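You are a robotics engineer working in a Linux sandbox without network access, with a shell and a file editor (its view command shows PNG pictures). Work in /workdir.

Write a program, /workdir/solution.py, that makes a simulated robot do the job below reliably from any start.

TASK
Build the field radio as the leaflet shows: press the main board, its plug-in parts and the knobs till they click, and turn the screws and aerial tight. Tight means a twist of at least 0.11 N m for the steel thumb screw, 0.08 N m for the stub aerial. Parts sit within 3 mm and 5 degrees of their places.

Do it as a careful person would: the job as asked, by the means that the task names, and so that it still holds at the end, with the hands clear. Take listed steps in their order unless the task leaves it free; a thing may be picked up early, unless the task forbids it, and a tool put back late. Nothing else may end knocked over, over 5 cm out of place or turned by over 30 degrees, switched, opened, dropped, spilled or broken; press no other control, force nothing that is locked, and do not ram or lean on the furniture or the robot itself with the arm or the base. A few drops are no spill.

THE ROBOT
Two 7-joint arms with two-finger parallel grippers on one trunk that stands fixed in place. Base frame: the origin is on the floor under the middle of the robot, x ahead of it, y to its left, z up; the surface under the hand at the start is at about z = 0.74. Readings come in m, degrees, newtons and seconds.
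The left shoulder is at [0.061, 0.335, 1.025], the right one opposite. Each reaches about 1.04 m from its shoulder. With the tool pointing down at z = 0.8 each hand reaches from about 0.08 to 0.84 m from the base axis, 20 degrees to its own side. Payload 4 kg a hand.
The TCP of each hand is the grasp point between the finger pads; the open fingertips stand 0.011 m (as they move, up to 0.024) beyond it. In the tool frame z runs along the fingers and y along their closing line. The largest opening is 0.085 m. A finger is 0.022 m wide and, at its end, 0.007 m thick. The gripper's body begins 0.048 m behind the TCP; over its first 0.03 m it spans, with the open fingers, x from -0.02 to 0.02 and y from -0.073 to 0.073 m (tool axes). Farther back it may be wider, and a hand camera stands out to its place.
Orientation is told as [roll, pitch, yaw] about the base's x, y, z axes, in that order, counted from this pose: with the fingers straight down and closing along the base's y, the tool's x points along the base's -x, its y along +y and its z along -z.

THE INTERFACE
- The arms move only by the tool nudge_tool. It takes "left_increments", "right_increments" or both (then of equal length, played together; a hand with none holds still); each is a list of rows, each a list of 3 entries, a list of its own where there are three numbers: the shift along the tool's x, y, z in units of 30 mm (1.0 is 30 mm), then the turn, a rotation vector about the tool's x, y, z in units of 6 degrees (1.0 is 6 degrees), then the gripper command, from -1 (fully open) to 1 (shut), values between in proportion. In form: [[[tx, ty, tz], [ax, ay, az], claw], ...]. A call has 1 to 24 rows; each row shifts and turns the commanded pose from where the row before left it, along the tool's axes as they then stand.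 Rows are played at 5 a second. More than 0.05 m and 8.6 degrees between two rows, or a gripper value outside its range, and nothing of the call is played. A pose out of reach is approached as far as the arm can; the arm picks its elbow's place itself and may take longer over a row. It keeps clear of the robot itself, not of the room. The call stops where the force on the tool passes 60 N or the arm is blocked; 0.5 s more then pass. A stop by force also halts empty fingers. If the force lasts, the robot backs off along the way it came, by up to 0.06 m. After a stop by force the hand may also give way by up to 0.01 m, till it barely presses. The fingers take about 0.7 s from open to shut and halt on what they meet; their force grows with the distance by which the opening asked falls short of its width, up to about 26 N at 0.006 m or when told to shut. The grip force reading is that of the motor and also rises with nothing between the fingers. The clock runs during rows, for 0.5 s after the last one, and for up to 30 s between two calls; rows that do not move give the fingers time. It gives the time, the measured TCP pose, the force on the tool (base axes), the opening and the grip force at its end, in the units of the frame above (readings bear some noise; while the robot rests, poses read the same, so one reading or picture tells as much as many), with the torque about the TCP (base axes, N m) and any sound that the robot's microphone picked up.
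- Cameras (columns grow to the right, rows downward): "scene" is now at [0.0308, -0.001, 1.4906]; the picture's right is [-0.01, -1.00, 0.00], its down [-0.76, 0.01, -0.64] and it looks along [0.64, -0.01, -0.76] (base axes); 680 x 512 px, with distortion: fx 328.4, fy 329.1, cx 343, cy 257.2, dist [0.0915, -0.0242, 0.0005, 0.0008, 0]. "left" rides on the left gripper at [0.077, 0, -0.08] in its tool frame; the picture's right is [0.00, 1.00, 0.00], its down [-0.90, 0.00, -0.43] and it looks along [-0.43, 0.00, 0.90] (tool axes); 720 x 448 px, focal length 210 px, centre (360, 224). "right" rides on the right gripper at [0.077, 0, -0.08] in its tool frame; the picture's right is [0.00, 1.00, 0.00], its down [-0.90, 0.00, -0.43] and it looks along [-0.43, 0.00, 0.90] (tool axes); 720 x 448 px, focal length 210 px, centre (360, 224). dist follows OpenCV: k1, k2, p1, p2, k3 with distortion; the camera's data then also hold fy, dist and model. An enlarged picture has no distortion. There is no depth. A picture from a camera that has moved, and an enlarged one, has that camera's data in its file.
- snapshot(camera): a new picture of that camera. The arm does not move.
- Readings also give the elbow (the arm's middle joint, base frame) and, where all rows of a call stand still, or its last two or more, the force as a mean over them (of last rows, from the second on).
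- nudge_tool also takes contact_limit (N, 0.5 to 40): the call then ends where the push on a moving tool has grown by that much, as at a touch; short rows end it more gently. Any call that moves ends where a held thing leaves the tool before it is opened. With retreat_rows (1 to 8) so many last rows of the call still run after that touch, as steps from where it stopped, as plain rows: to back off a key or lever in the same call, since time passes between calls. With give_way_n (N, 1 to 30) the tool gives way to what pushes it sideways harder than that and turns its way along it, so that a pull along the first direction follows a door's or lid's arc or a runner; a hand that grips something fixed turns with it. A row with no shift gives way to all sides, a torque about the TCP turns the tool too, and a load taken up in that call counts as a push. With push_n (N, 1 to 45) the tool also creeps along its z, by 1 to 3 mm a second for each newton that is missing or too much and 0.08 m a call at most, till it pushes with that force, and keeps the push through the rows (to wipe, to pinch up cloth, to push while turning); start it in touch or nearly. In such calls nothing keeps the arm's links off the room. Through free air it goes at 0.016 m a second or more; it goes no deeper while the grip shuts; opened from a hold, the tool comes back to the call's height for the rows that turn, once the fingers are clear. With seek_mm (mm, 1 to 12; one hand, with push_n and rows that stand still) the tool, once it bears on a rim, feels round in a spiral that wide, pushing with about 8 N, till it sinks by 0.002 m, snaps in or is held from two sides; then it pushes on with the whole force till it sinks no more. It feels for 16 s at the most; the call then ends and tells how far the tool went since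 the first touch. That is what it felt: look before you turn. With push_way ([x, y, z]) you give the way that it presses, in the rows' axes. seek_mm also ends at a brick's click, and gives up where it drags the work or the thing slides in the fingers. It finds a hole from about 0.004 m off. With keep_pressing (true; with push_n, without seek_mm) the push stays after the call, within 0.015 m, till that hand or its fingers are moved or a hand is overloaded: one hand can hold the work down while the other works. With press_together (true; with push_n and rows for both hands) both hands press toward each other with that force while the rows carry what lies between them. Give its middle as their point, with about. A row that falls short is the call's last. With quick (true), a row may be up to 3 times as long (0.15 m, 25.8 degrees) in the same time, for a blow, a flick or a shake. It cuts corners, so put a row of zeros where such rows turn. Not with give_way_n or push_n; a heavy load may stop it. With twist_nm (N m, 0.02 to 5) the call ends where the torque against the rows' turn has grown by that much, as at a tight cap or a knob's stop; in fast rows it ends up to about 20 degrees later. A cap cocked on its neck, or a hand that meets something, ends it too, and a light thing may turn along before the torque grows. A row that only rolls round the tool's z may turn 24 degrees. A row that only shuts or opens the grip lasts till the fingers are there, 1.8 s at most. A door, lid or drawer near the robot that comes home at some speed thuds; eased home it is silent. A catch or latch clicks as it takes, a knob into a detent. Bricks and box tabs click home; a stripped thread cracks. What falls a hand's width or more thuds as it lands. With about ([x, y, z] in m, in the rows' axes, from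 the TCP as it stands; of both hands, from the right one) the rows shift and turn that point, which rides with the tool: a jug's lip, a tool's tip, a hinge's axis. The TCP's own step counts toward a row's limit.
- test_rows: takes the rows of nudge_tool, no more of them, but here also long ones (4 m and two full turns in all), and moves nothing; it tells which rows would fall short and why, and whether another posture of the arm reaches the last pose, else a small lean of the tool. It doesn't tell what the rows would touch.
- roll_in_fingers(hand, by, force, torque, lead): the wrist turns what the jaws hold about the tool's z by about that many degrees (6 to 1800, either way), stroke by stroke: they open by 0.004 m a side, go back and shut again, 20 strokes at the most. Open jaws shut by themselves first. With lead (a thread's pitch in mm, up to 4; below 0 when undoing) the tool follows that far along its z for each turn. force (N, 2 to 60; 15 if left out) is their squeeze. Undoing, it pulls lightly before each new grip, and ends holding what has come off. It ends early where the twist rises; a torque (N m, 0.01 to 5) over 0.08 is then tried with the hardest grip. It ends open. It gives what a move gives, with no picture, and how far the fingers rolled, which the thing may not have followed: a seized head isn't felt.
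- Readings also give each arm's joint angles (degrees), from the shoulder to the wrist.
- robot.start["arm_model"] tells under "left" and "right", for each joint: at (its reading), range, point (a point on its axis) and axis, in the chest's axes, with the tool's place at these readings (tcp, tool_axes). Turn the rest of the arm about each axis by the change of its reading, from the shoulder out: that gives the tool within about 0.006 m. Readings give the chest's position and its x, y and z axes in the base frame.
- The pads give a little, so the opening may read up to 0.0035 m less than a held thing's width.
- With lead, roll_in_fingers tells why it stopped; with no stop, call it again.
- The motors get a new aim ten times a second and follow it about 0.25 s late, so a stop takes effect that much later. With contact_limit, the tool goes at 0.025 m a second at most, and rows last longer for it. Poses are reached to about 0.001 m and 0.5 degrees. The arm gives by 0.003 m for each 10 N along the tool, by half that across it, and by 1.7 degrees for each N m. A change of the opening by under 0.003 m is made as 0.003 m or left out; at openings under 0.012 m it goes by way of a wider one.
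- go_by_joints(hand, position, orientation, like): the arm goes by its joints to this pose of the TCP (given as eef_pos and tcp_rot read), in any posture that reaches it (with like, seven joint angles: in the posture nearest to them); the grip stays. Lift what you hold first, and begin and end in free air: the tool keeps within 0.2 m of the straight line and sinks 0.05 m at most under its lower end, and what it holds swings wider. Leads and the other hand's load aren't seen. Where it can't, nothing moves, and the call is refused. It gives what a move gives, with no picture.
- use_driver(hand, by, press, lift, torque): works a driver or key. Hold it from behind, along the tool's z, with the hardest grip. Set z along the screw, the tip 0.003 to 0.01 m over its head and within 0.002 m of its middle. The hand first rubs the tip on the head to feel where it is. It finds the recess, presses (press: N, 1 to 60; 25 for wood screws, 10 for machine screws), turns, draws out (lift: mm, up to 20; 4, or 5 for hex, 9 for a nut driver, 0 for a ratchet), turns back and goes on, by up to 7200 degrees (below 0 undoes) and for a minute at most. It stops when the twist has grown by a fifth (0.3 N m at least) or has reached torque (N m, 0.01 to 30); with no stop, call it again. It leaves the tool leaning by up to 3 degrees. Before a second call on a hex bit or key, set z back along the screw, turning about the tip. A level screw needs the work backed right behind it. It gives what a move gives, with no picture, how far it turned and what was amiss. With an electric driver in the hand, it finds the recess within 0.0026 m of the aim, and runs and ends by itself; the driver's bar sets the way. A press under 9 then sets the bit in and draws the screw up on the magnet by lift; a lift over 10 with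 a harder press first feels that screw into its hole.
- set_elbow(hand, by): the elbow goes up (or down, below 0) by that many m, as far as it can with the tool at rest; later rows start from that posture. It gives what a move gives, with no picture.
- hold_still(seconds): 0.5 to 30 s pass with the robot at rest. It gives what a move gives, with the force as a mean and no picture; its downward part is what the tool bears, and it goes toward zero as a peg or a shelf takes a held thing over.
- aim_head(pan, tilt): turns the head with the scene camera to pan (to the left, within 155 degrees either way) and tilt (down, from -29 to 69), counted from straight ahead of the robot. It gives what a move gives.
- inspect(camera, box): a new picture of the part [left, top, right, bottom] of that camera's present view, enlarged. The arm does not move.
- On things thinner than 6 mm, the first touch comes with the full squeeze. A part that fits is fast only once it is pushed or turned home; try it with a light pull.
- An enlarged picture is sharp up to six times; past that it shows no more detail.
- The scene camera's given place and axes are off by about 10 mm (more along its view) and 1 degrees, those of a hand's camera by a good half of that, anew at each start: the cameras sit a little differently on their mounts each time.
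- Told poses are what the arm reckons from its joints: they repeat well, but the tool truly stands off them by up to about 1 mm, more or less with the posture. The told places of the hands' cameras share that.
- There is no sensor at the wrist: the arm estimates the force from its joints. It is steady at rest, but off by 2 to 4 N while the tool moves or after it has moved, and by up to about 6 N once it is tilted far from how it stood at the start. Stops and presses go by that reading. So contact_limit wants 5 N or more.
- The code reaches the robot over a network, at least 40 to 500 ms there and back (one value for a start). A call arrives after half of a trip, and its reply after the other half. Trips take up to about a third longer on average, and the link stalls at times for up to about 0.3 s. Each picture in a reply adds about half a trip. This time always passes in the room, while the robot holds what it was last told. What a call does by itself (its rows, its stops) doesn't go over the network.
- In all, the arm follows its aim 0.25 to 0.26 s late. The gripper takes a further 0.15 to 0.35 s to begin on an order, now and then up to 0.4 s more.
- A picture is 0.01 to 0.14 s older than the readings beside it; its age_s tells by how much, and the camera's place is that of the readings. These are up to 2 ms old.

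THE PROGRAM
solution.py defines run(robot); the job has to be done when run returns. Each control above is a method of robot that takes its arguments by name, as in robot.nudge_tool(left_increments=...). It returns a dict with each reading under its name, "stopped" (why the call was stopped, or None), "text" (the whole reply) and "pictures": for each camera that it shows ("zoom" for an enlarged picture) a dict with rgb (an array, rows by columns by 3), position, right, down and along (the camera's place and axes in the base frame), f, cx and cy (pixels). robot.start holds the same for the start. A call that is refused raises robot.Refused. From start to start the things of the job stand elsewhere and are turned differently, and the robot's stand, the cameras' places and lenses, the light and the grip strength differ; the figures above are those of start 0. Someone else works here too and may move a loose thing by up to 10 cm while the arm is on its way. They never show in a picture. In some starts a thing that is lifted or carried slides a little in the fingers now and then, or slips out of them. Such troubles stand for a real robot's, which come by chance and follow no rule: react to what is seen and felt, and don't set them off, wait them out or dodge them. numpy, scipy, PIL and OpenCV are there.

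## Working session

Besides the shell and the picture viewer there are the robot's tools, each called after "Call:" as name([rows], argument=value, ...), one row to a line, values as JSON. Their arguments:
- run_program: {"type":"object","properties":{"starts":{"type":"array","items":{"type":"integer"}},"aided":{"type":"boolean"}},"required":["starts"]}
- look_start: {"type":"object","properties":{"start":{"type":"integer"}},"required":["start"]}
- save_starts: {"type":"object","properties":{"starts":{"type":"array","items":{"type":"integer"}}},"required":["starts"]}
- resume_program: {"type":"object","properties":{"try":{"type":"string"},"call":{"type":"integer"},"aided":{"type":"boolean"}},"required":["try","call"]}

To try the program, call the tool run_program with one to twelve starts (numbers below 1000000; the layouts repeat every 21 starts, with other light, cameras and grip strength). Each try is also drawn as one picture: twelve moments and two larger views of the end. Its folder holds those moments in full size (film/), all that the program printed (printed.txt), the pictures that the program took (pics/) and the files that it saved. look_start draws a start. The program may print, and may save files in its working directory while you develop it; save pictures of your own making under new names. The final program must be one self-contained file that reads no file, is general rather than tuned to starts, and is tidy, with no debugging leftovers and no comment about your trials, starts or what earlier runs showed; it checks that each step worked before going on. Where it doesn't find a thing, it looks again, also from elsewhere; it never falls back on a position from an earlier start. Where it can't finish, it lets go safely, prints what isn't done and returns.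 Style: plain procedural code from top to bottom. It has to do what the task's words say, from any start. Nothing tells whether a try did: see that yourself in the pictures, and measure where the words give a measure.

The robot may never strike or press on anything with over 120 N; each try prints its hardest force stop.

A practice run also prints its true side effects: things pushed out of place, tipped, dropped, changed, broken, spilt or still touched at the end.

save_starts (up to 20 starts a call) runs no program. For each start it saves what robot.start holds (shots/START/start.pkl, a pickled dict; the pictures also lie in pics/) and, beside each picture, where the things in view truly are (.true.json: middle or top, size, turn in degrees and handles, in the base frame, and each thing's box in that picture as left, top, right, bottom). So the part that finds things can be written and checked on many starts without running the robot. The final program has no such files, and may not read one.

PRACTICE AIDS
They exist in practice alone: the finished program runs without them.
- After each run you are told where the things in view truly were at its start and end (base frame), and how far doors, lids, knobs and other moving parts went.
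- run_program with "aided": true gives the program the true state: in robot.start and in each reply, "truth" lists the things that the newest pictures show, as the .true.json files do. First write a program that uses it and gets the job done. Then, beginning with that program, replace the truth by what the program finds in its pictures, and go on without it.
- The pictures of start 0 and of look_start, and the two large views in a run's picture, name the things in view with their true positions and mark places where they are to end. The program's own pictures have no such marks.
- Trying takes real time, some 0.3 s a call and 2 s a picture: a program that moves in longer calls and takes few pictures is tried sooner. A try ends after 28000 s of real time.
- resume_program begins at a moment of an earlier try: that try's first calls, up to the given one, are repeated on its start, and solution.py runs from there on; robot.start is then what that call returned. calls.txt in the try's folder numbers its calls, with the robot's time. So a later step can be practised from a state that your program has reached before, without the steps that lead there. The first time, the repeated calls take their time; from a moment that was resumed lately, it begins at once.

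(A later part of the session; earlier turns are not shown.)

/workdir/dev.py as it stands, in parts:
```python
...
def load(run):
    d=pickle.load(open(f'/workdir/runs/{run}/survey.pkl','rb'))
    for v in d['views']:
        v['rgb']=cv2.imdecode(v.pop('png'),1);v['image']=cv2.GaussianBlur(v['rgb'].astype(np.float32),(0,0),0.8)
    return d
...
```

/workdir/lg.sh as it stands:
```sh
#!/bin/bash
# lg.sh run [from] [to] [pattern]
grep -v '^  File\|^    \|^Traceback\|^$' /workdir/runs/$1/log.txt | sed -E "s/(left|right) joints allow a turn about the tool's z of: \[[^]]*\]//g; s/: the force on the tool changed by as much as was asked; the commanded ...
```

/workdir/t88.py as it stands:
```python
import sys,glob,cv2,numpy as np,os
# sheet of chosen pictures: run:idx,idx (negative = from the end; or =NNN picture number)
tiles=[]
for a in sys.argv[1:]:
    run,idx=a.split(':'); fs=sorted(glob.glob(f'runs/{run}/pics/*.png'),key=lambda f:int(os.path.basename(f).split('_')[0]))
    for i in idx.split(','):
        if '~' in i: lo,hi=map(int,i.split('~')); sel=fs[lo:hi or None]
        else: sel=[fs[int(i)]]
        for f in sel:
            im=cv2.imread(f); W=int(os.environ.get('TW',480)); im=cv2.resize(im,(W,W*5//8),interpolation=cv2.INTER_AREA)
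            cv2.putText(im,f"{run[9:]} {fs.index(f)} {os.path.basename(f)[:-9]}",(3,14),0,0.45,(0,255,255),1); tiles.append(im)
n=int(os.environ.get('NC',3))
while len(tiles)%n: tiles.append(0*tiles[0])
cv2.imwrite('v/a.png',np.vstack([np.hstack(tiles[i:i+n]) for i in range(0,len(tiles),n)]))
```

```bash
cd /workdir && cat src/c_fit.py; cat devhooks.py; cat e6.py; cat build.py; cat dev.py
```

```text
# ---------------------------------------------------------------- fitting models to pictures

def project(view, points):
    p = apply(inverse(view['pose']), points)
    return view['centre'] + view['f'] * p[..., :2] / np.maximum(p[..., 2:], 1)


def in_picture(view, uv, margin=0):
    h, w = view['image'].shape[:2]
    return (uv[..., 0] >= margin) & (uv[..., 0] < w - 1 - margin) & (uv[..., 1] >= margin) & (uv[..., 1] < h - 1 - margin)


def shown(view, uv):
    """Which of these pixels lie in the picture and are not masked."""
    result = in_picture(view, uv, 4)
    result[result] = view['mask'][tuple(uv[result].round().astype(int).T[::-1])] == 0
    return result


def match_edges(view, m, T, reach):
    """For the model's visible edge points, the likeliest edge in the picture within reach (mm) across them."""
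    i = np.flatnonzero(visible_edges(m, apply(inverse(T), view['pose'][:3, 3])))
    points = apply(T, m['edges'][i, 0])
    uv = project(view, points)
    seen = shown(view, uv)
    for screen, place in view.get('screens', ()):
        seen[seen] = ~hidden_by(screen, apply(inverse(place), points[seen]), apply(inverse(place), view['pose'][:3, 3]))
    i, points, uv = i[seen], points[seen], uv[seen]
    if not len(i):
        return None
    scale = view['f'] / np.linalg.norm(points - view['pose'][:3, 3], axis=1).mean()
    along = project(view, points + 0.1 * m['edges'][i, 1] @ T[:3, :3].T) - uv
    length = np.linalg.norm(along, axis=1) / (0.1 * scale)
    along = unit(along)
    normal = along[:, ::-1] * [1, -1]
    reach = max(reach * scale, 2.0)
    steps = np.arange(-int(reach) - 2, int(reach) + 3)
    grid = uv[:, None, None] + steps[:, None, None] * normal[:, None, None] + np.array([-1.5, 0, 1.5])[:, None] * along[:, None, None]
    grid = grid.reshape(len(i), -1, 2).astype(np.float32)
    strips = cv2.remap(view['image'], grid[..., 0], grid[..., 1], cv2.INTER_LINEAR, borderMode=cv2.BORDER_REPLICATE)
    strips = strips.reshape(len(i), len(steps), 3, 3)
    profile = strips.mean(2)
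    across = np.linalg.norm(profile[:, 2:] - profile[:, :-2], axis=2) / 2
    sideways = np.linalg.norm(strips[:, 1:-1, 2] - strips[:, 1:-1, 0], axis=2) / 3
    contrast = (across - sideways).clip(0) / (profile[:, 1:-1].mean(2) + 30)
    left, mid, right = across[:, :-2], across[:, 1:-1], across[:, 2:]
    strength = contrast[:, 1:-1] / (contrast[:, 1:-1] + 0.04) * ((mid >= left) & (mid > right))
    k = (strength * np.exp(-0.5 * (steps[2:-2] / (0.7 * reach)) ** 2)).argmax(1)
    rows = np.arange(len(i))
    left, mid, right = left[rows, k], mid[rows, k], right[rows, k]
    offset = steps[2:-2][k] + (0.5 * (left - right) / np.minimum(left - 2 * mid + right, -1e-6)).clip(-1, 1)
    return {'index': i, 'normal': normal, 'target': uv + normal * offset[:, None], 'scale': scale,
            'offset': offset / scale, 'length': length, 'weight': strength[rows, k] ** 2 * length}


def edge_errors(view, m, T, match):
    uv = project(view, apply(T, m['edges'][match['index'], 0]))
    return np.sum((uv - match['target']) * match['normal'], 1) / match['scale']


def refine(views, m, T, spread, reaches, axes=np.eye(3)):
    """The pose near T whose edges fit the pictures best; spread says how far it may go along and about the axes."""
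    frame, prior, x = pose(apply(T, m['middle']), axes), 1 / np.square(spread), np.zeros(6)

    def moved(x):
        return frame @ step_of(x) @ inverse(frame) @ T

    def errors(x, matches):
        return np.concatenate([edge_errors(view, m, moved(x), match) for view, match in matches])

    for reach in reaches:
        matches = [(view, match) for view in views if (match := match_edges(view, m, moved(x), reach))]
        if not matches:
            break
        e = errors(x, matches)
        J = np.stack([(errors(x + d, matches) - e) / 0.01 for d in 0.01 * np.eye(6)], 1)
        weight, dx = np.concatenate([match['weight'] for _, match in matches]), np.zeros(6)
        for width in (0.6, 0.4, 0.3, 0.25):
            w = weight / (1 + ((e + J @ dx) / (width * reach)) ** 2) ** 2 / reach ** 2
            dx = -np.linalg.solve(J.T @ (J * w[:, None]) + np.diag(prior), J.T @ (w * e) + prior * x)
        x = x + dx
    return moved(x)


def support(views, m, T, reach=0.5):
    """The share of the model's visible edges that the pictures bear out."""
    matches = [match for view in views if (match := match_edges(view, m, T, reach))]
    found = sum(np.sum(match['length'] * (match['weight'] > 0.1 * match['length'])
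                       * (np.abs(match['offset']) < max(0.7 * reach, 1.2 / match['scale']))) for match in matches)
    return found / max(sum(match['length'].sum() for match in matches), 1)


def best_fit(views, m, starts, spread, reaches=(1.2, 0.8, 0.5, 0.4)):
    """Of the fits from these poses, that which the pictures bear out best."""
    return max((refine(views, m, T, spread, reaches) for T in starts), key=lambda T: support(views, m, T, 0.4))


def settle(views, m, T, spread):
    """Shakes a fit loose from edges that it has caught by mistake."""
    jolts = np.r_[np.eye(6), -np.eye(6)] * np.minimum(spread, (1.2, 1.2, 2, 1, 1, 1))
    jolts = jolts[np.abs(jolts).max(1) > 0.35]
    for _ in range(2):
        frame = pose(apply(T, m['middle']))
        rivals = np.array([frame @ step_of(jolt) @ inverse(frame) @ T for jolt in jolts])
        fit = best_fit(views, m, [T, *rivals], spread, (0.8, 0.5, 0.4))
        T, moved = fit, gap(fit, T)[0]
        if moved < 0.3:
            break
    return T


# DEV HOOKS
import pickle, os, time, zlib, traceback
np.set_printoptions(precision=2, suppress=True, linewidth=250)
DEV = {'calls': 0, 'n': 0, 'time': 0, 'truth': [], 'cpu': time.process_time(), 'wall': time.time()}
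START = int(os.getcwd().split('start')[-1].split('_')[0]) if 'start' in os.getcwd() else -1
def log(*a):
    with open('log.txt', 'a') as f: print(f"[{DEV['calls']} {DEV['time']:.0f}s w{time.time() - DEV['wall']:.0f}]", *a, file=f)
def six_of(D, at):
    return np.r_[apply(D, at) - at, rotvec_of(D)].round(1)
def keep(tag, views, **data):
    DEV['n'] += 1
    os.makedirs('k', exist_ok=True)
    vs = [{**{a: b for a, b in v.items() if a not in ('image', 'rgb', 'colours', 'around', 'mask', 'load', 'screens')}, 'png': cv2.imencode('.jpg', v['rgb'], [cv2.IMWRITE_JPEG_QUALITY, 98, cv2.IMWRITE_JPEG_SAMPLING_FACTOR, cv2.IMWRITE_JPEG_SAMPLING_FACTOR_444])[1],
           'mask': cv2.imencode('.png', v['mask'])[1], 'load': v['load'] and (v['load'][0]['kind'], v['load'][1])} for v in views]
    pickle.dump(dict(views=vs, truth=DEV['truth'], **data), open(f"k/{DEV['calls']:04d}_{tag}_{data.get('kind', '')}.pkl", 'wb'))
def trace(job, name, arguments, reply):
    DEV['calls'] += 1
    DEV['time'] = reply.get('time', DEV['time'])
    if reply.get('pictures') and 'truth' in reply: DEV['truth'] = reply['truth']
    options = {k: v for k, v in arguments.items() if not k.endswith('increments') and k != 'push_way'}
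    with open('texts.txt', 'a') as f: print(DEV['calls'], name, options, reply['text'], file=f)
    if name in ('inspect', 'snapshot'): return
    if name == 'test_rows':
        if 'every row' not in reply['text']: log('test_rows', reply['text'][:300].replace('\n', ' '))
        return
    extra = [l for l in reply['text'].split('\n') if not re.match(r'(time|left_|right_|chest|head pan|truth|left joints|right joints)', l)]
    if (options and list(options) != ['contact_limit']) or (reply['stopped'] and 'as much as was asked' not in reply['text']) or 'heard' in reply['text']:
        hand = arguments.get('hand') or ('left' if 'left_increments' in arguments else 'right')
        log(' ', name, options, hand, (1000 * np.array(reply[hand + '_eef_pos'])).round(1), 'F', np.array(reply[hand + '_contact_force']), 'w', round(1000 * reply[hand + '_gripper_width'], 1), '|', ' '.join(extra)[:400])
def versus(kind, T):
    m = MODELS[kind]; c = apply(T, m['middle'] - (0, 0, 2 * (kind == 'lid')))
    ts = [t for t in DEV['truth'] if kind in t['name'] and 'centre' in t]
    if not ts: return ''
    t = min(ts, key=lambda t: np.linalg.norm(1000 * np.array(t['centre']) - c))
    yaw = np.degrees(np.arctan2(T[1, 0], T[0, 0])); period = 360 / m['fold']
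    dyaw = '' if m['fold'] == ROUND or t.get('tilt', 0) > 45 else f" yaw {(yaw - t['yaw'] + period / 2) % period - period / 2:.0f}"
    return f"<err {(c - 1000 * np.array(t['centre'])).round(1)}{dyaw} tilt {angle_between(T[:3, 2], Z):.0f}/{t.get('tilt')}>"
def state_of(job):
    things = [{k: v for k, v in t.items() if k not in ('model', 'imprint')} for t in job['things']]
    held = {h: v and ([t is v[0] for t in job['things']].index(True), v[1]) for h, v in job['held'].items()}
    big = ('ground', 'bench', 'bare mat')
    state = {k: v for k, v in job.items() if k not in ('robot', 'things', 'padded relief', 'held', 'dbg', 'radio', 'at work') + big}
    state['now'] = {k: v for k, v in job['now'].items() if k not in ('pictures', 'text')}
    return state, things, held, DEV['calls'], zlib.compress(pickle.dumps({k: job[k] for k in big}), 1)
def checkpoint(job, tag=''):
    os.makedirs('ck', exist_ok=True)
    pickle.dump(state_of(job), open(f"ck/{DEV['calls']:04d}.pkl", 'wb'))
    log('==', tag, 'cpu', round(time.process_time() - DEV['cpu']))
def revive(state):
    job, things, held, DEV['calls'], blob = state
    job.update(pickle.loads(zlib.decompress(blob)))
    job.update(things=[{**new_thing(t['kind'], t['pose']), **t} for t in things])
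    job['held'] = {h: v and (job['things'][v[0]], v[1]) for h, v in held.items()}
    job['at work'] = None
    for k, v in {'click': False, 'vain searches': 0, 'spoilt': []}.items(): job.setdefault(k, v)
    for lens in job['lens'].values(): lens.setdefault('told mount', MOUNT)
    update_radio(job)
    return job
def restore(robot, path):
    job = revive(pickle.load(open(path, 'rb')))
    job['robot'] = robot
    return job
_attempt = attempt
def attempt(step, job, *arguments):
    try:
        return _attempt(step, job, *arguments)
    except Exception:
        log('CRASH', traceback.format_exc()[-1200:].replace('\n', ' | '))
        DEV['crashes'] = DEV.get('crashes', 0) + 1
        if DEV['crashes'] > 4: job['vain searches'] = 9
        return False
_survey = survey
def survey(job):
    _survey(job)
    log([(t['kind'], middle_of(t).round().tolist()) for t in job['things']], [six_of(job['lens'][h]['error'], np.zeros(3)) for h in HANDS])
import glob,sys,re
src=''.join(open(f).read() for f in sorted(glob.glob('/workdir/src/[a-z]_*.py')))
if len(sys.argv)>1 and sys.argv[1]=='final':
    src=''.join(l for l in src.splitlines(True) if not l.rstrip().endswith('#dev'))
else:
    src+=open('/workdir/devhooks.py').read()+''.join('\n\n'+open(f).read() for f in sys.argv[1:])
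open('/workdir/solution.py','w').write(src)
compile(src,'solution.py','exec')
import glob,pickle,numpy as np,cv2
np.set_printoptions(precision=2,suppress=True,linewidth=170)
def keep(*a,**k): pass
def log(*a): print(*a)
for _f in sorted(glob.glob('/workdir/src/[a-h]_*.py')): exec(compile(open(_f).read(),_f,'exec'))
from mont import mont
def mkview(p,D=np.eye(4)):
    A=np.stack([p['right'],p['down'],p['along']],1);u,_,vt=np.linalg.svd(A)
    told=pose(np.array(p['position'])*1000,u@vt)
    return dict(told=told,pose=told@D,f=p['f'],centre=np.array([p['cx'],p['cy']])+OFF,rgb=p['rgb'],image=cv2.GaussianBlur(p['rgb'].astype(np.float32),(0,0),0.8),hand=p.get('hand'))
OFF=-0.5
def overlay(view,items,k=1,crop=None):
    im=cv2.resize(view['rgb'],None,fx=k,fy=k,interpolation=cv2.INTER_CUBIC)
    allp=[]
    for n,(m,T) in enumerate(items):
        i=visible_edges(m,apply(inverse(T),view['pose'][:3,3]))
        uv=(project(view,apply(T,m['edges'][i,0]))+0.5)*k-0.5; allp.append(uv)
        for u,v in uv:
            if abs(u)<1e4 and abs(v)<1e4: cv2.circle(im,(int(round(u*4)),int(round(v*4))),3,[(255,0,255),(0,255,0),(255,255,0),(0,255,255)][n%4],-1,cv2.LINE_AA,2)
    if crop:
        c=(allp[0].min(0)+allp[0].max(0))/2
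        im=cv2.getRectSubPix(im,(crop,crop),(float(np.clip(round(c[0]),0,im.shape[1]-1))+0.5*(crop%2==0),float(np.clip(round(c[1]),0,im.shape[0]-1))+0.5*(crop%2==0)))
    return im
def dims(obs,m,reaches=(0.8,0.5),label=None):
    """obs: list of (view,T,others). prints per-solid corrections"""
    for k,s in enumerate(m['solids']):
        for part in ('hull','hollow'):
            if s[part] is None: continue
            pts=s[part].points;lo,hi=pts.min(0),pts.max(0);c=(lo+hi)/2;sz=np.maximum(hi-lo,1e-3)
            own=(m['edge_owner']==k)
            n_out=len(edge_samples(s['hull'],m['spacing']));idx=np.flatnonzero(own)
            idx=idx[:n_out] if part=='hull' else idx[n_out:]
            x=np.zeros(7)
            def deform(x):
                mm=dict(m);e=m['edges'].copy();q=(e[idx,0]-c)/sz
                e[idx,0]+=np.c_[x[0]+q[:,0]*(x[2]+x[6]*q[:,1]),x[1]+q[:,1]*x[3],x[4]*(0.5-q[:,2])+x[5]*(0.5+q[:,2])]
                mm['edges']=e;return mm
            ms=[match_edges(v,m,T,reaches[0],o) for v,T,o in obs]
            def err(x):
                mm=deform(x);return np.concatenate([edge_errors(v,mm,T,a)[np.isin(a['index'],idx)] for (v,T,o),a in zip(obs,ms) if a])
            w0=np.concatenate([a['weight'][np.isin(a['index'],idx)] for a in ms if a])
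            if len(w0)<5: continue
            e=err(x);J=np.stack([(err(d*0.01)-e)/0.01 for d in np.eye(7)],1)
            for wd in (0.8,0.5,0.3,0.2,0.15,0.15):
                w=w0/(1+((e+J@x)/wd)**2)**2
                H=J.T@(J*w[:,None])+np.eye(7)*0.05
                x=-np.linalg.solve(H,J.T@(w*e))
            sd=0.15*np.sqrt(np.diag(np.linalg.inv(H)))
            val=[c[0]+x[0],c[1]+x[1],sz[0]+x[2],sz[1]+x[3],lo[2]+x[4],hi[2]+x[5],x[6]]
            print(f"{k:2d} {s['material']:7s}{part:7s} n={w.sum():5.0f} "+' '.join(f"{n}={v:7.2f}{'?' if d>0.15 else ' '}({dv:+.2f})" for n,v,dv,d in zip(('x','y','w','d','z0','z1','tap'),val,x,sd)))
def calib(views,objs,reaches=(6,4,3,2,1.4,1,0.7,0.5),D0=None,spreadobj=(10,10,10,3,3,3)):
    """views: list of (view,objindex); objs: list of [m,T]; one camera"""
    D0=np.eye(4) if D0 is None else D0
    def scene(x):
        D=D0@step_of(x[:6]);Ts=[T@step_of(x[6+6*i:12+6*i]) for i,(m,T) in enumerate(objs)]
        return [(dict(v,pose=v['told']@D),objs[i][0],Ts[i],()) for v,i in views]
    x=adjust(scene,np.array([5,5,5,1,1,1]+list(spreadobj)*len(objs),float),reaches)
    return D0@step_of(x[:6]),[T@step_of(x[6+6*i:12+6*i]) for i,(m,T) in enumerate(objs)]
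def six(T): return np.r_[T[:3,3],rotvec_of(T)]
def tri(obs,T=np.eye(4)):
    A=np.zeros((3,3));b=np.zeros(3)
    for v,uv in obs:
        d=unit(v['pose'][:3,:3]@np.r_[(np.array(uv)-v['centre'])/v['f'],1]);P=np.eye(3)-np.outer(d,d);A+=P;b+=P@v['pose'][:3,3]
    p=np.linalg.solve(A,b);return apply(inverse(T),p),np.array([np.linalg.norm(project(v,p)-uv) for v,uv in obs]).max()
def onplane(v,uv,z,T=np.eye(4)):
    C=inverse(T)@v['pose'];d=C[:3,:3]@np.r_[(np.array(uv)-v['centre'])/v['f'],1];return C[:3,3]+d*(z-C[2,3])/d[2]
def load(run):
    d=pickle.load(open(f'/workdir/runs/{run}/survey.pkl','rb'))
    for v in d['views']:
        v['rgb']=cv2.imdecode(v.pop('png'),1);v['image']=cv2.GaussianBlur(v['rgb'].astype(np.float32),(0,0),0.8)
    return d
def prep(d):
    cast={h:mat_tint(np.vstack([v['rgb'] for v in d['views'] if v['hand']==h and v['tag']=='start'])) for h in('left','right')}
    for v in d['views']:
        ray=v['pose'][:3,:3]@np.r_[(np.array(v['rgb'].shape[1::-1])/2-v['centre'])/v['f'],1]
        v['scale']=v['f']/((760-v['pose'][2,3])/ray[2]) if v['tag']!='pads' else v['f']/110
        v['cast']=cast[v['hand']];v['around']=surroundings(v['rgb'],v['scale']);remask(v)
    return d
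def remask(v):
    v['mask']=np.zeros(v['rgb'].shape[:2],np.uint8);blank(v,pad_solids(v['opening'])+finger_solids(v['opening']),v['tool'],v['f']/50)
import os
RUNS=['010_start0']+sorted([os.path.basename(os.path.dirname(f)) for f in glob.glob('/workdir/runs/011_*/survey.pkl')],key=lambda r:int(r[9:]))+['010_start2','010_start11']
NAMES={'battery':'battery','lid':'lid','board':'main board','tuner':'tuner','processor':'processor','display':'display','crystal':'crystal','buzzer':'buzzer','shield':'shield','screw':'screw','knob':'knob','aerial':'aerial'}
def loadcal(r):
    d=load(r);cal=pickle.load(open('/workdir/cal.pkl','rb'))[r]
    for v in d['views']: v['pose']=v['told']@cal[v['hand']][0]
    prep(d)
    d['case']={h:cal[h][1] for h in cal}
    d['things']=[(k,np.array(t['centre'])*1000,t) for t in d['truth'] for k,n in NAMES.items() if n in t['name']]
    return d
def crop(v,m,T,size=60,px=200,draw=True):
    c=project(v,apply(T,m['middle']));k=px/(size*v['f']/np.linalg.norm(apply(T,m['middle'])-v['pose'][:3,3]))
    M=np.array([[k,0,px/2-k*c[0]],[0,k,px/2-k*c[1]]]);im=cv2.warpAffine(v['rgb'],M,(px,px),flags=cv2.INTER_CUBIC)
    if draw:
        i=visible_edges(m,apply(inverse(T),v['pose'][:3,3]))
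        for u in (project(v,apply(T,m['edges'][i,0]))-c)*k+px/2: cv2.circle(im,(int(round(u[0]*4)),int(round(u[1]*4))),2,(255,0,255),-1,cv2.LINE_AA,2)
    return im
def loadk(path):
    d=pickle.load(open(path,'rb'));DEV['truth']=d['truth'] if isinstance(d['truth'],list) else list(d['truth'].values())
    for v in d['views']:
        v['rgb']=cv2.imdecode(v.pop('png'),1);v['mask']=cv2.imdecode(v['mask'],0)
        v['image']=cv2.GaussianBlur(v['rgb'].astype(np.float32),(0,0),0.8);v['around']=surroundings(v['rgb'],v['scale'])
        if v.get('load'): v['load']=({'kind':v['load'][0],'model':MODELS[v['load'][0]]},v['load'][1])
    return d
def six_of(D, at):
    return np.r_[apply(D, at) - at, rotvec_of(D)].round(1)
def save(name,ims,cols=2):
    h=max(i.shape[0] for i in ims);w=max(i.shape[1] for i in ims);rows=-(-len(ims)//cols)
    out=np.zeros((h*rows,w*cols,3),np.uint8)
    for n,i in enumerate(ims): out[n//cols*h:n//cols*h+i.shape[0],n%cols*w:n%cols*w+i.shape[1]]=i
    cv2.imwrite(f'/workdir/v/{name}.png',out[...,::-1])
def label(im,text,y=14):
    im=np.ascontiguousarray(im);cv2.putText(im,text,(3,y),0,0.42,(0,0,0),3);cv2.putText(im,text,(3,y),0,0.42,(255,255,0),1);return im
def shade(v,im):
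    im=im.copy();im[v['mask']>0]=im[v['mask']>0]*0.6+np.array([60,0,0]);return im
DEV={'truth':[]}
_h=open('/workdir/devhooks.py').read()
import zlib
for _n in ('versus','state_of','revive'): exec(re.search(r'^def '+_n+r'\(.*?(?=^def )',_h,re.S|re.M).group(0))
def checkpoint(*a): pass
def restore(path): return revive(pickle.load(open(path,'rb')))
def relief_image(job):
    r=relief_of(job);im=cv2.applyColorMap(np.uint8((r-735).clip(0,63)*4),cv2.COLORMAP_TURBO)[...,::-1]
    return im[100:800,100:1650][::-1,::-1]
def reframe(views):
    """old saved views -> new convention; needs all views of a run"""
    for h in HANDS:
        vs=[v for v in views if v['hand']==h and 'told' in v]
        if not vs: continue
        off=np.median([(v['told']@inverse(MOUNT))[:3,3]-v['tool'][:3,3] for v in vs],0)
        for v in vs:
            v['tool']=pose(-off)@v.pop('told')@inverse(MOUNT);v['pose']=v['tool']@MOUNT
    return views
```

```bash
cd /workdir && ls runs/027_start2118/pics/*.png | sed 's/.*\///' | sort -n | head -44 | tr '\n' ' '; grep -E "inspect|snapshot" runs/027_start2118/calls.txt | head -42 | awk '{printf "%s:%s ", $1, substr($4,1,2)}'; echo; cat runs/027_start2118/pics/000_left.json; sed -n 596,640p runs/027_start2118/calls.txt | awk '{printf "%s %s %s; ", $1,$2,substr($4,1,4)}'; cat e8.py | head -40; TW=300 NC=6 python t88.py 027_start2118:176~194,232~292
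```

```text
000_left.png 000_right.png 000_scene.png 006_zoom.png 010_zoom.png 011_zoom.png 014_zoom.png 015_left.png 019_zoom.png 020_zoom.png 024_zoom.png 025_zoom.png 028_zoom.png 029_zoom.png 033_zoom.png 034_zoom.png 037_zoom.png 039_zoom.png 042_zoom.png 043_zoom.png 047_zoom.png 048_zoom.png 051_zoom.png 052_zoom.png 059_zoom.png 063_zoom.png 064_zoom.png 067_zoom.png 068_right.png 072_zoom.png 073_zoom.png 077_zoom.png 078_zoom.png 081_zoom.png 082_zoom.png 090_zoom.png 092_zoom.png 099_zoom.png 103_zoom.png 104_zoom.png 109_zoom.png 110_zoom.png 113_zoom.png 114_zoom.png 5:in 8:in 9:in 12:in 13:sn 16:in 17:in 20:in 21:in 24:in 25:in 28:in 29:in 32:in 33:in 36:in 37:in 40:in 41:in 44:in 45:in 50:in 53:in 54:in 57:in 58:sn 61:in 62:in 65:in 66:in 69:in 70:in 76:in 78:in 84:in 87:in 88:in 92:in 93:in 96:in 97:in 100:in 
{"position": [0.3391, 0.1995, 1.1592], "right": [0.0013, 1.0, -0.0007], "down": [0.9034, -0.0009, 0.4288], "along": [0.4288, -0.0012, -0.9034], "f": 210.0, "cx": 360.0, "cy": 224.0, "age_s": 0.031}596 1637.2 nudg; 597 1638.8 nudg; 598 1639.3 insp; 599 1648.8 test; 600 1651.4 nudg; 601 1651.8 test; 602 1655.6 nudg; 603 1655.9 insp; 604 1657.3 nudg; 605 1657.7 insp; 606 1668.5 test; 607 1673.4 nudg; 608 1673.8 test; 609 1678.4 nudg; 610 1680.2 set_; 611 1680.5 insp; 612 1682.2 nudg; 613 1682.5 insp; 614 1695.4 test; 615 1698.1 nudg; 616 1698.4 insp; 617 1699.8 nudg; 618 1700.2 insp; 619 1711.4 test; 620 1714.1 nudg; 621 1714.4 insp; 622 1716.0 nudg; 623 1716.4 insp; 624 1729.5 test; 625 1732.3 nudg; 626 1733.9 nudg; 627 1735.4 nudg; 628 1736.8 nudg; 629 1738.3 nudg; 630 1738.7 insp; 631 1739.4 test; 632 1741.6 nudg; 633 1742.0 test; 634 1746.1 nudg; 635 1746.4 insp; 636 1746.9 insp; 637 1747.4 test; 638 1749.0 nudg; 639 1749.4 insp; 640 1749.9 insp;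 def P(p, r, hand):
    T = pose(p, Rotation.from_euler('xyz', r, degrees=True).as_matrix()) @ DOWN
    M = np.diag([1., -1, 1, 1])
    return T if hand == 'left' else M @ T @ M
def old_way(hand, A, B, k):
    tilts = [rotvec_of(swing(-Z, T[:3, 2])) for T in (A, B)]
    yaws = [rotvec_of(turn(-tilt) @ T @ DOWN)[2] for tilt, T in zip(tilts, (A, B))]
    s = np.linspace(0, 1, 61)[:, None]
    sweep = wrapped(yaws[1] - yaws[0])
    axes = (turn(tilts[0] + s * (tilts[1] - tilts[0]) + k * 4 * s * (1 - s) * np.array([0, -1, 0])) @ spin(yaws[0] + s[:, 0] * sweep) @ DOWN)[:, :3, :3]
    wr = [apply(T, -WRIST * Z) for T in (A, B)]
    p = wr[0] + s * (wr[1] - wr[0]) + WRIST * axes[:, :, 2]; p[:, 2] = A[2, 3] + s[:, 0] * (B[2, 3] - A[2, 3])
    return paced(A, pose(p, axes))
def run(robot):
    job = new_job(robot)
    job['ground'][:] = 790; update_relief(job)
    for hand in HANDS:
        take_turn(job, hand)
        for p, r, q, t in [((700, 350, 950), (0, -35, 0), (554, -120, 860), (0.8, -40.2, 14.4)), ((700, 350, 950), (0, -35, 100), (700, 100, 860), (0, -15, 120)),
                           ((700, 350, 950), (0, -35, 0), (760, 380, 860), (0, -55, 0))]:
            try:
                A, B = P(p, (0, r[1], 0), hand) @ spin(r[2]), P(q, (t[0], t[1], 0), hand) @ spin(t[2])
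                travel(job, hand, A); A = tool_of(job, hand)
                A = about(swing(A[:3, 2], unit(forearm_of(hand, A)[0] + 0.2 * forearm_of(hand, A)[1])), apply(A, -WRIST * Z)) @ A
                move(job, hand, A); log('A', hand, joints_of(job, hand))
                j = joints_of(job, hand)
                call(job, 'go_by_joints', hand=hand, position=(A[:3, 3] / 1000).tolist(), like=[*j[:4], wrapped(j[4] + 180), -j[5], wrapped(j[6] + 180)],
                     orientation=Rotation.from_matrix((A @ DOWN)[:3, :3]).as_euler('xyz', degrees=True).tolist())
                move(job, hand, B); log('B', joints_of(job, hand), gap(tool_of(job, hand), B))
                travel(job, hand, shift(z=-10) @ B); log('C', joints_of(job, hand), gap(tool_of(job, hand), B))
            except Trouble as t:
                log('TROUBLE', t, joints_of(job, hand))
```

View /workdir/v/a.png

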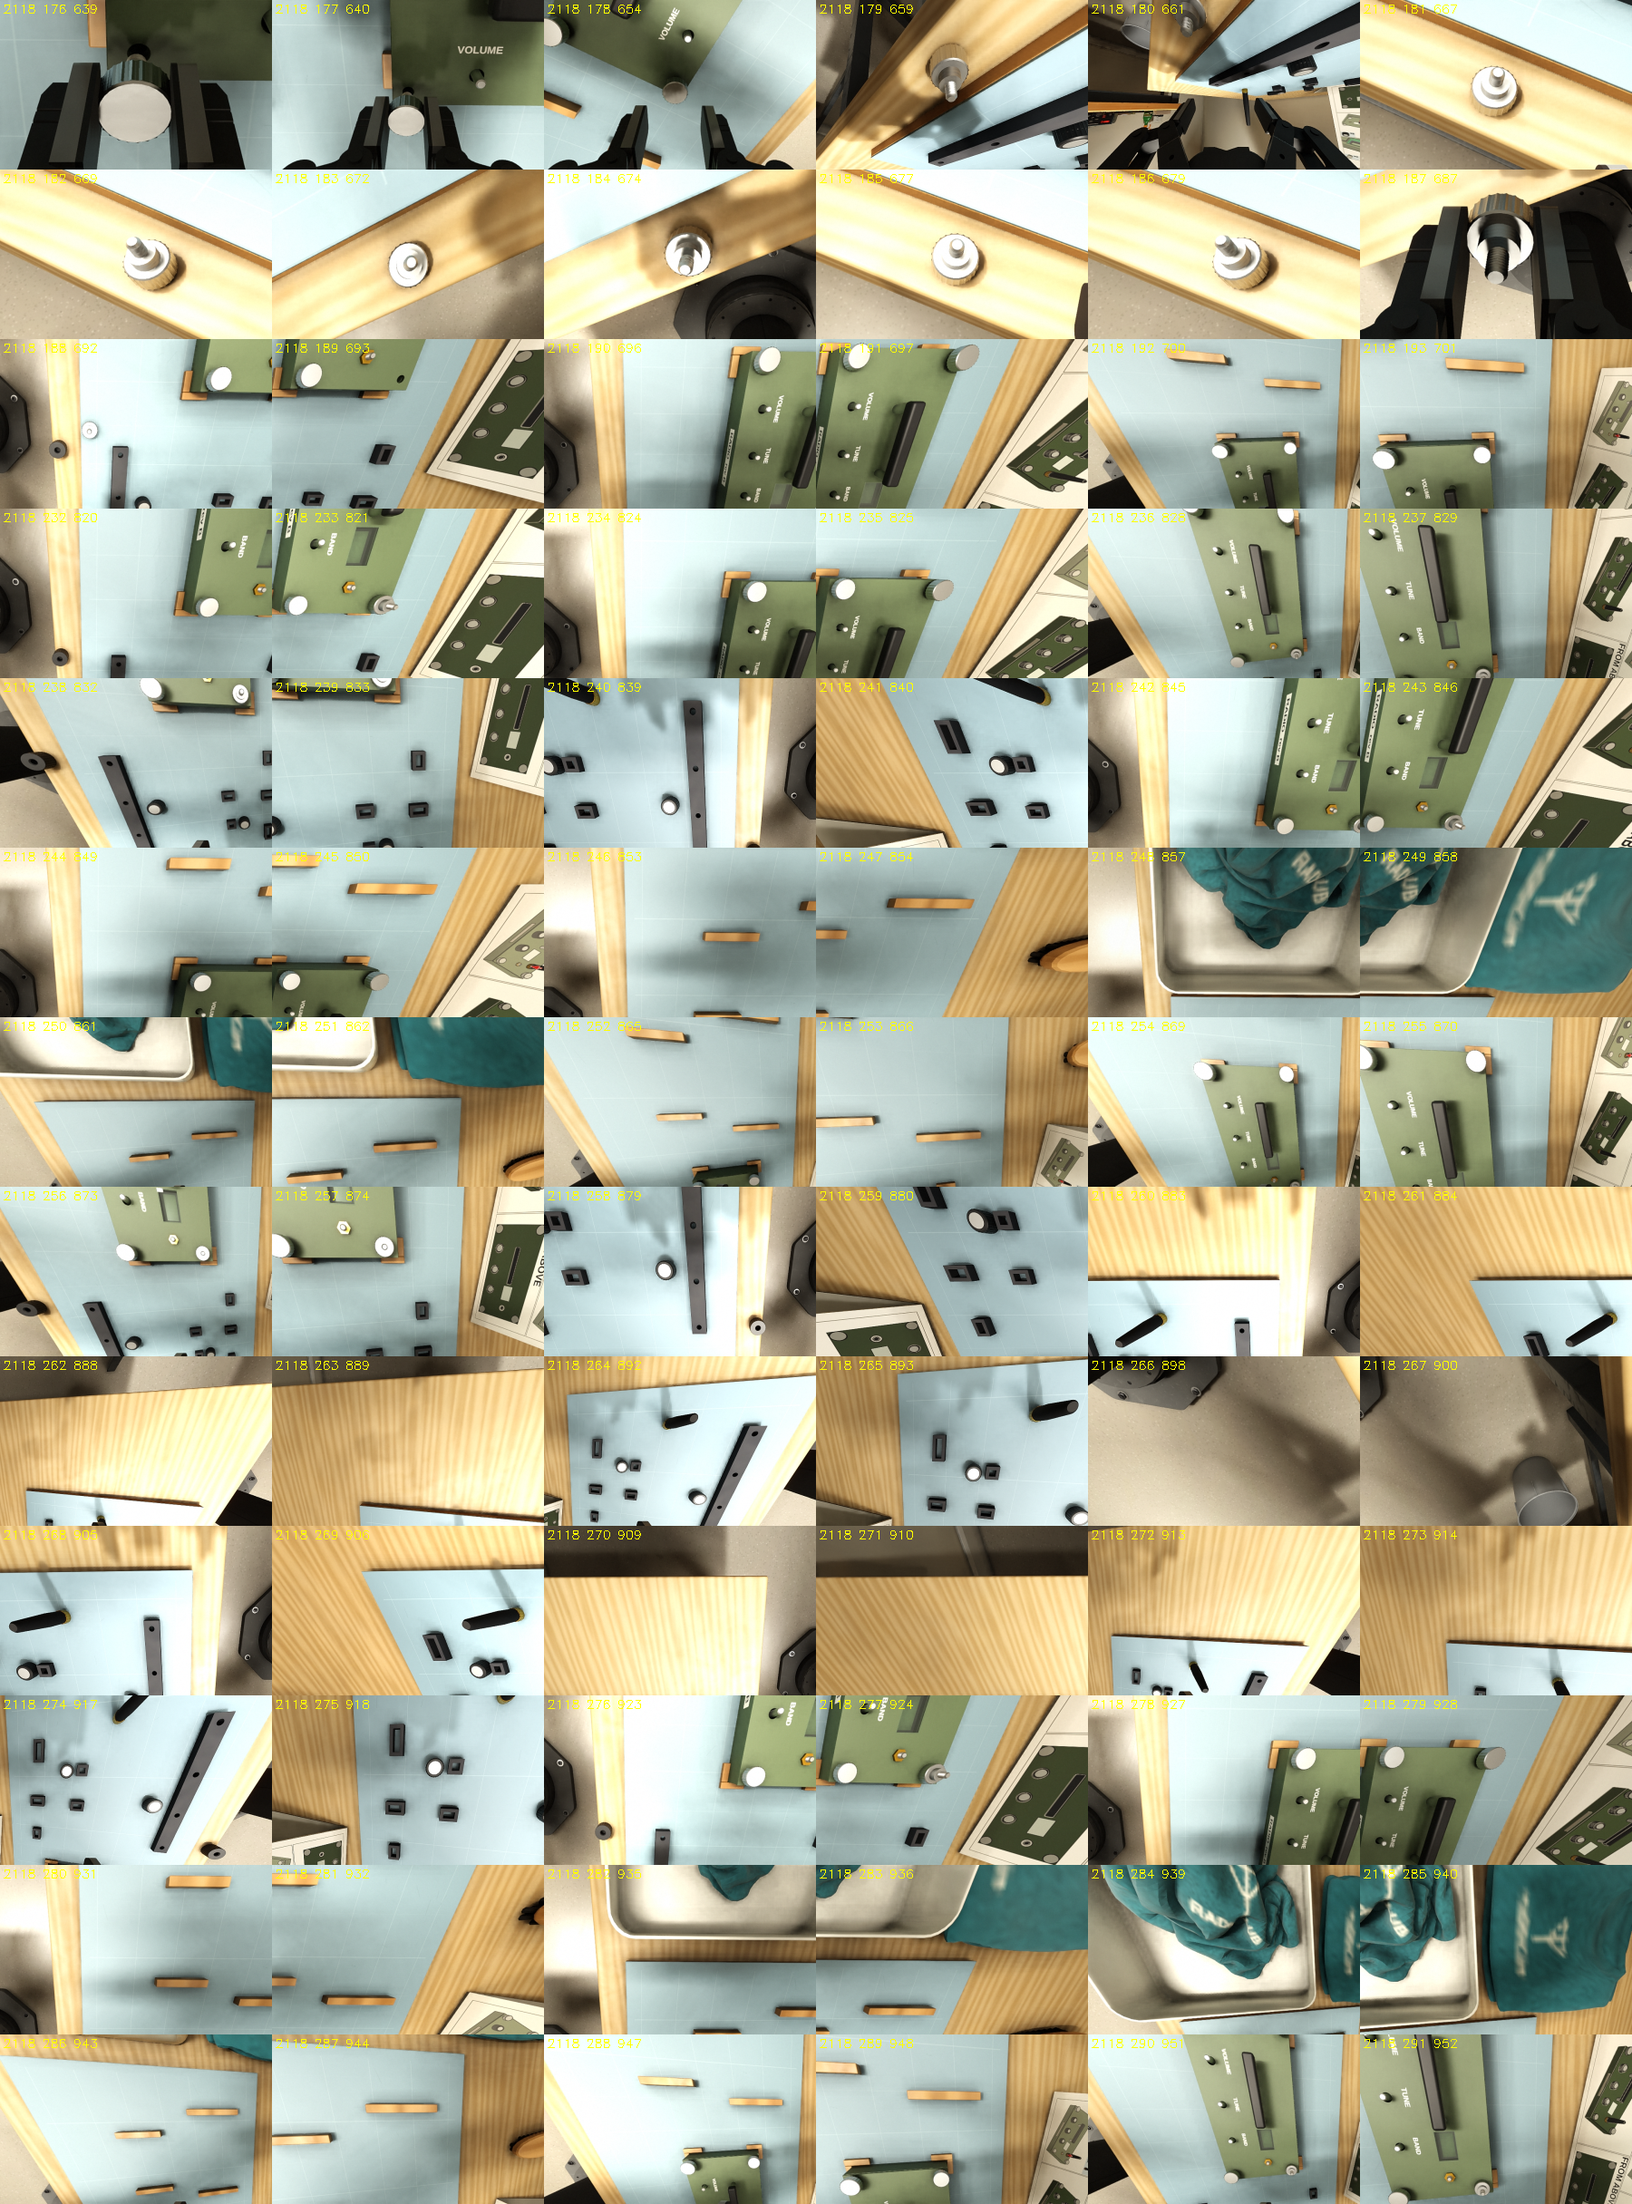

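```bash
cd /workdir && cat t25.py | head -30; python - <<'E'
import glob,json,collections
T=collections.defaultdict(dict)
for f in glob.glob('shots/*/pics/*.true.json')+glob.glob('shots/*/*.true.json'):
    s=int(f.split('/')[1])
    d=json.load(open(f)); d=d if isinstance(d,list) else d.get('things',list(d.values())[0])
    for t in d:
        if 'centre' in t and t.get('tilt',0)>3: T[s%21][(t['name'].split()[-1] if 'module' not in t['name'] else t['name'].split()[1],round(t['centre'][0],2),round(t['centre'][1],2))]=round(t['tilt'])
for l in sorted(T): print(l,[(k[0],v) for k,v in T[l].items() if not(k[0]=='screw' and 60<v<95)])
E
W=200 ./lg.sh 023_start60 0 100000 'close screw|route screw|pick screw|TROUBLE|located screw' | tail -40
```

```text
import json,glob,numpy as np
for s in range(21):
    seen={}
    for f in glob.glob(f'shots/{s}/**/*.true.json',recursive=True):
        d=json.load(open(f))
        for t in (d if isinstance(d,list) else d.get('things',d)):
            seen[t['name']+str(np.round(t['centre'],2))]=t
    out=[]
    for t in sorted(seen.values(),key=lambda t:t['name'].split()[-1]):
        n=[w for w in ('battery','tuner','processor','display','crystal','buzzer','shield','screw','knob','aerial','lid') if w in t['name']]
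        if n: out.append(f"{n[0][:3]}({t['centre'][0]*1000:.0f},{t['centre'][1]*1000:.0f},{t['centre'][2]*1000-700:.0f}|{t.get('tilt')})")
    print(s,' '.join(out))
0 [('display', 13), ('crystal', 90), ('buzzer', 180), ('knob', 90)]
1 [('crystal', 90), ('shield', 26), ('screw', 103)]
2 [('tuner', 180), ('crystal', 90), ('knob', 90)]
3 [('crystal', 90), ('screw', 105)]
4 [('battery', 24), ('processor', 22), ('crystal', 90), ('buzzer', 180)]
5 [('crystal', 56), ('screw', 104)]
6 [('display', 27), ('crystal', 90), ('shield', 23)]
7 [('processor', 18), ('crystal', 90), ('knob', 90)]
8 [('processor', 23), ('crystal', 90), ('shield', 30), ('screw', 103)]
9 [('crystal', 90), ('screw', 103)]
10 [('display', 33), ('crystal', 90), ('shield', 26), ('display', 33)]
11 [('battery', 90), ('processor', 26), ('crystal', 90), ('knob', 180)]
12 [('crystal', 90), ('knob', 88)]
13 [('crystal', 90)]
14 [('processor', 14), ('display', 39), ('crystal', 90), ('screw', 104)]
15 [('display', 32), ('knob', 90), ('crystal', 90)]
16 [('display', 32), ('crystal', 90), ('knob', 90)]
17 [('battery', 20), ('tuner', 29), ('crystal', 90)]
18 [('crystal', 90), ('screw', 180), ('knob', 180)]
19 [('crystal', 90)]
[599 1064s w2070] close screw 1.28 moved [-1.1 -3. 2.6] <err [-2.1 -1.6 0.9] tilt 180/180>
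[599 1064s w2082] route screw 30.5 [(left, [491, -79, 765], 50), (left, [571, 180, 763], 40), (right, [571, 180, 763], 40), (right, [570, -36, 759], 50), (left, [570, -36, 759], 0), (left, [656, 120, 
[607 1091s w2104] close screw 1.34 moved [ 1.9 0.9 -0.6] <err [-0.3 -0.7 0.3] tilt 180/180>
[607 1091s w2127] route screw 33.5 [(left, [493, -78, 765], 50), (left, [571, 180, 763], 40), (right, [571, 180, 763], 40), (right, [570, -36, 759], 50), (left, [570, -36, 759], 0), (left, [656, 120, 
[612 1112s w2145] pick screw left short 0.8 width 20 19.7 lean 50.0 spare 7 off [ 0.4 -0.2 -1.1 0.1 0.2 0.1]
[614 1114s w2152] route screw 17.7 [(left, [0, 0, 0], 130), (left, [571, 180, 763], 40), (right, [571, 180, 763], 40), (right, [570, -36, 759], 50), (left, [570, -36, 759], 0), (left, [656, 120, 783],
[622 1130s w2177] route screw 10.5 [(right, [571, 180, 763], 40), (right, [570, 24, 758], 50), (left, [570, 24, 758], 0), (left, [656, 120, 783], 0)]
[630 1144s w2194] close screw 1.3 moved [-0.7 0.8 -1. ] <err [-0.5 0.8 0.3] tilt 90/90>
[630 1144s w2196] route screw 10.5 [(right, [570, 180, 762], 40), (right, [570, 24, 758], 50), (left, [570, 24, 758], 0), (left, [656, 120, 783], 0)]
[634 1154s w2206] pick screw right short 0.3 width 20 19.7 lean 40.0 spare 14 off [ 0.1 -0.1 -0.6 -0.1 0.4 -0. ]
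[636 1155s w2211] route screw 8.3 [(right, [0, 0, 0], 50), (right, [570, 24, 758], 50), (left, [570, 24, 758], 0), (left, [656, 120, 783], 0)]
[648 1188s w2287] route screw 0.4 [(left, [572, 27, 761], 1), (left, [656, 120, 783], 0)]
[655 1198s w2303] close screw 0.51 moved [ -5.8 3.5 -12.8] <err [ 12.7 -31.2 -3.5] tilt 32/180>
[655 1198s w2303] TROUBLE the screw is not where it was
[674 1222s w2334] located screw 121 [610. -15. 761.] 66 False
[674 1222s w2343] route screw 27.6 [(right, [553, 61, 778], 49), (right, [683, 26, 763], 40), (left, [683, 26, 763], 40), (left, [574, 24, 756], 50), (left, [574, 24, 756], 1), (left, [656, 120, 783],
[680 1243s w2369] close screw 1.22 moved [ 2.4 -2.7 3.5] <err [ 2.1 -3.7 4.6] tilt 180/180>
[680 1243s w2371] route screw 21.1 [(right, [555, 58, 781], 40), (right, [683, 26, 763], 50), (left, [683, 26, 763], 40), (left, [574, 24, 756], 50), (left, [574, 24, 756], 1), (left, [656, 120, 783],
[683 1253s w2384] pick screw right short -0.2 width 20 19.7 lean 40.0 spare 14 off [-0. 0.1 -0.5 -0.2 0. 0. ]
[685 1255s w2392] route screw 18.7 [(right, [0, 0, 0], 140), (right, [683, 26, 763], 50), (left, [683, 26, 763], 40), (left, [574, 24, 756], 50), (left, [574, 24, 756], 1), (left, [656, 120, 783], 0)]
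[693 1269s w2425] route screw 10.9 [(left, [684, 26, 762], 40), (left, [574, 24, 756], 50), (left, [574, 24, 756], 1), (left, [656, 120, 783], 0)]
[702 1289s w2453] close screw 1.26 moved [ 0.6 -0.9 0.5] <err [0.2 0.1 0.7] tilt 90/90>
[702 1289s w2455] route screw 10.5 [(left, [684, 25, 763], 40), (left, [574, 24, 756], 50), (left, [574, 24, 756], 1), (left, [656, 120, 783], 0)]
[706 1299s w2467] pick screw left short 0.7 width 20 19.7 lean 40.0 spare 14 off [ 0. 0.1 -0.9 -0.1 -0.1 0.3]
[708 1301s w2473] route screw 8.3 [(left, [0, 0, 0], 50), (left, [574, 24, 756], 50), (left, [574, 24, 756], 1), (left, [656, 120, 783], 0)]
[720 1320s w2516] route screw 0.4 [(left, [568, 34, 755], 1), (left, [656, 120, 783], 0)]
[725 1326s w2531] close screw 1.4 moved [ 0.3 -0.5 -0.3] <err [-0.1 0.2 0.6] tilt 0/0>
[725 1326s w2532] route screw 0.4 [(left, [568, 34, 755], 0), (left, [656, 120, 783], 0)]
[729 1335s w2548] pick screw left short -0.0 width 20 20.1 lean 0.0 spare 14 off [ 0.3 0.1 -0.2 0.1 0.1 -0. ]
[731 1336s w2553] route screw 0.1 [(left, [0, 0, 0], 0), (left, [656, 120, 783], 0)]
[743 1360s w2638] route screw 12.8 [(right, [618, -24, 756], 47), (right, [567, 34, 755], 20), (left, [567, 34, 755], 5), (left, [757, 120, 782], 5)]
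[750 1375s w2665] close screw 1.28 moved [ 0.9 -3.2 2.2] <err [ 1.3 -3.7 3.4] tilt 65/64>
[750 1375s w2668] route screw 12.7 [(right, [618, -28, 758], 36), (right, [567, 34, 755], 30), (left, [567, 34, 755], 5), (left, [757, 120, 782], 5)]
[753 1386s w2685] pick screw right short -0.1 width 20 20.1 lean 36.0 spare 14 off [-0.9 0.6 0.1 -0.3 -0.2 -0. ]
[755 1387s w2692] route screw 8.9 [(right, [0, 0, 0], 30), (right, [567, 34, 755], 30), (left, [567, 34, 755], 5), (left, [757, 120, 782], 5)]
[765 1402s w2728] route screw 2.5 [(left, [567, 36, 754], 5), (left, [757, 120, 782], 5)]
[772 1411s w2746] close screw 1.35 moved [-0. -0.8 0.8] <err [ 0.4 -0.1 0.3] tilt 0/0>
[772 1411s w2746] route screw 2.5 [(left, [567, 35, 755], 5), (left, [757, 120, 782], 5)]
[776 1420s w2758] pick screw left short -0.9 width 20 20.1 lean 5.0 spare 14 off [-0. 0.3 0.4 -0.3 0.2 -0. ]
[778 1422s w2763] route screw 1.1 [(left, [0, 0, 0], 5), (left, [757, 120, 782], 5)]
```

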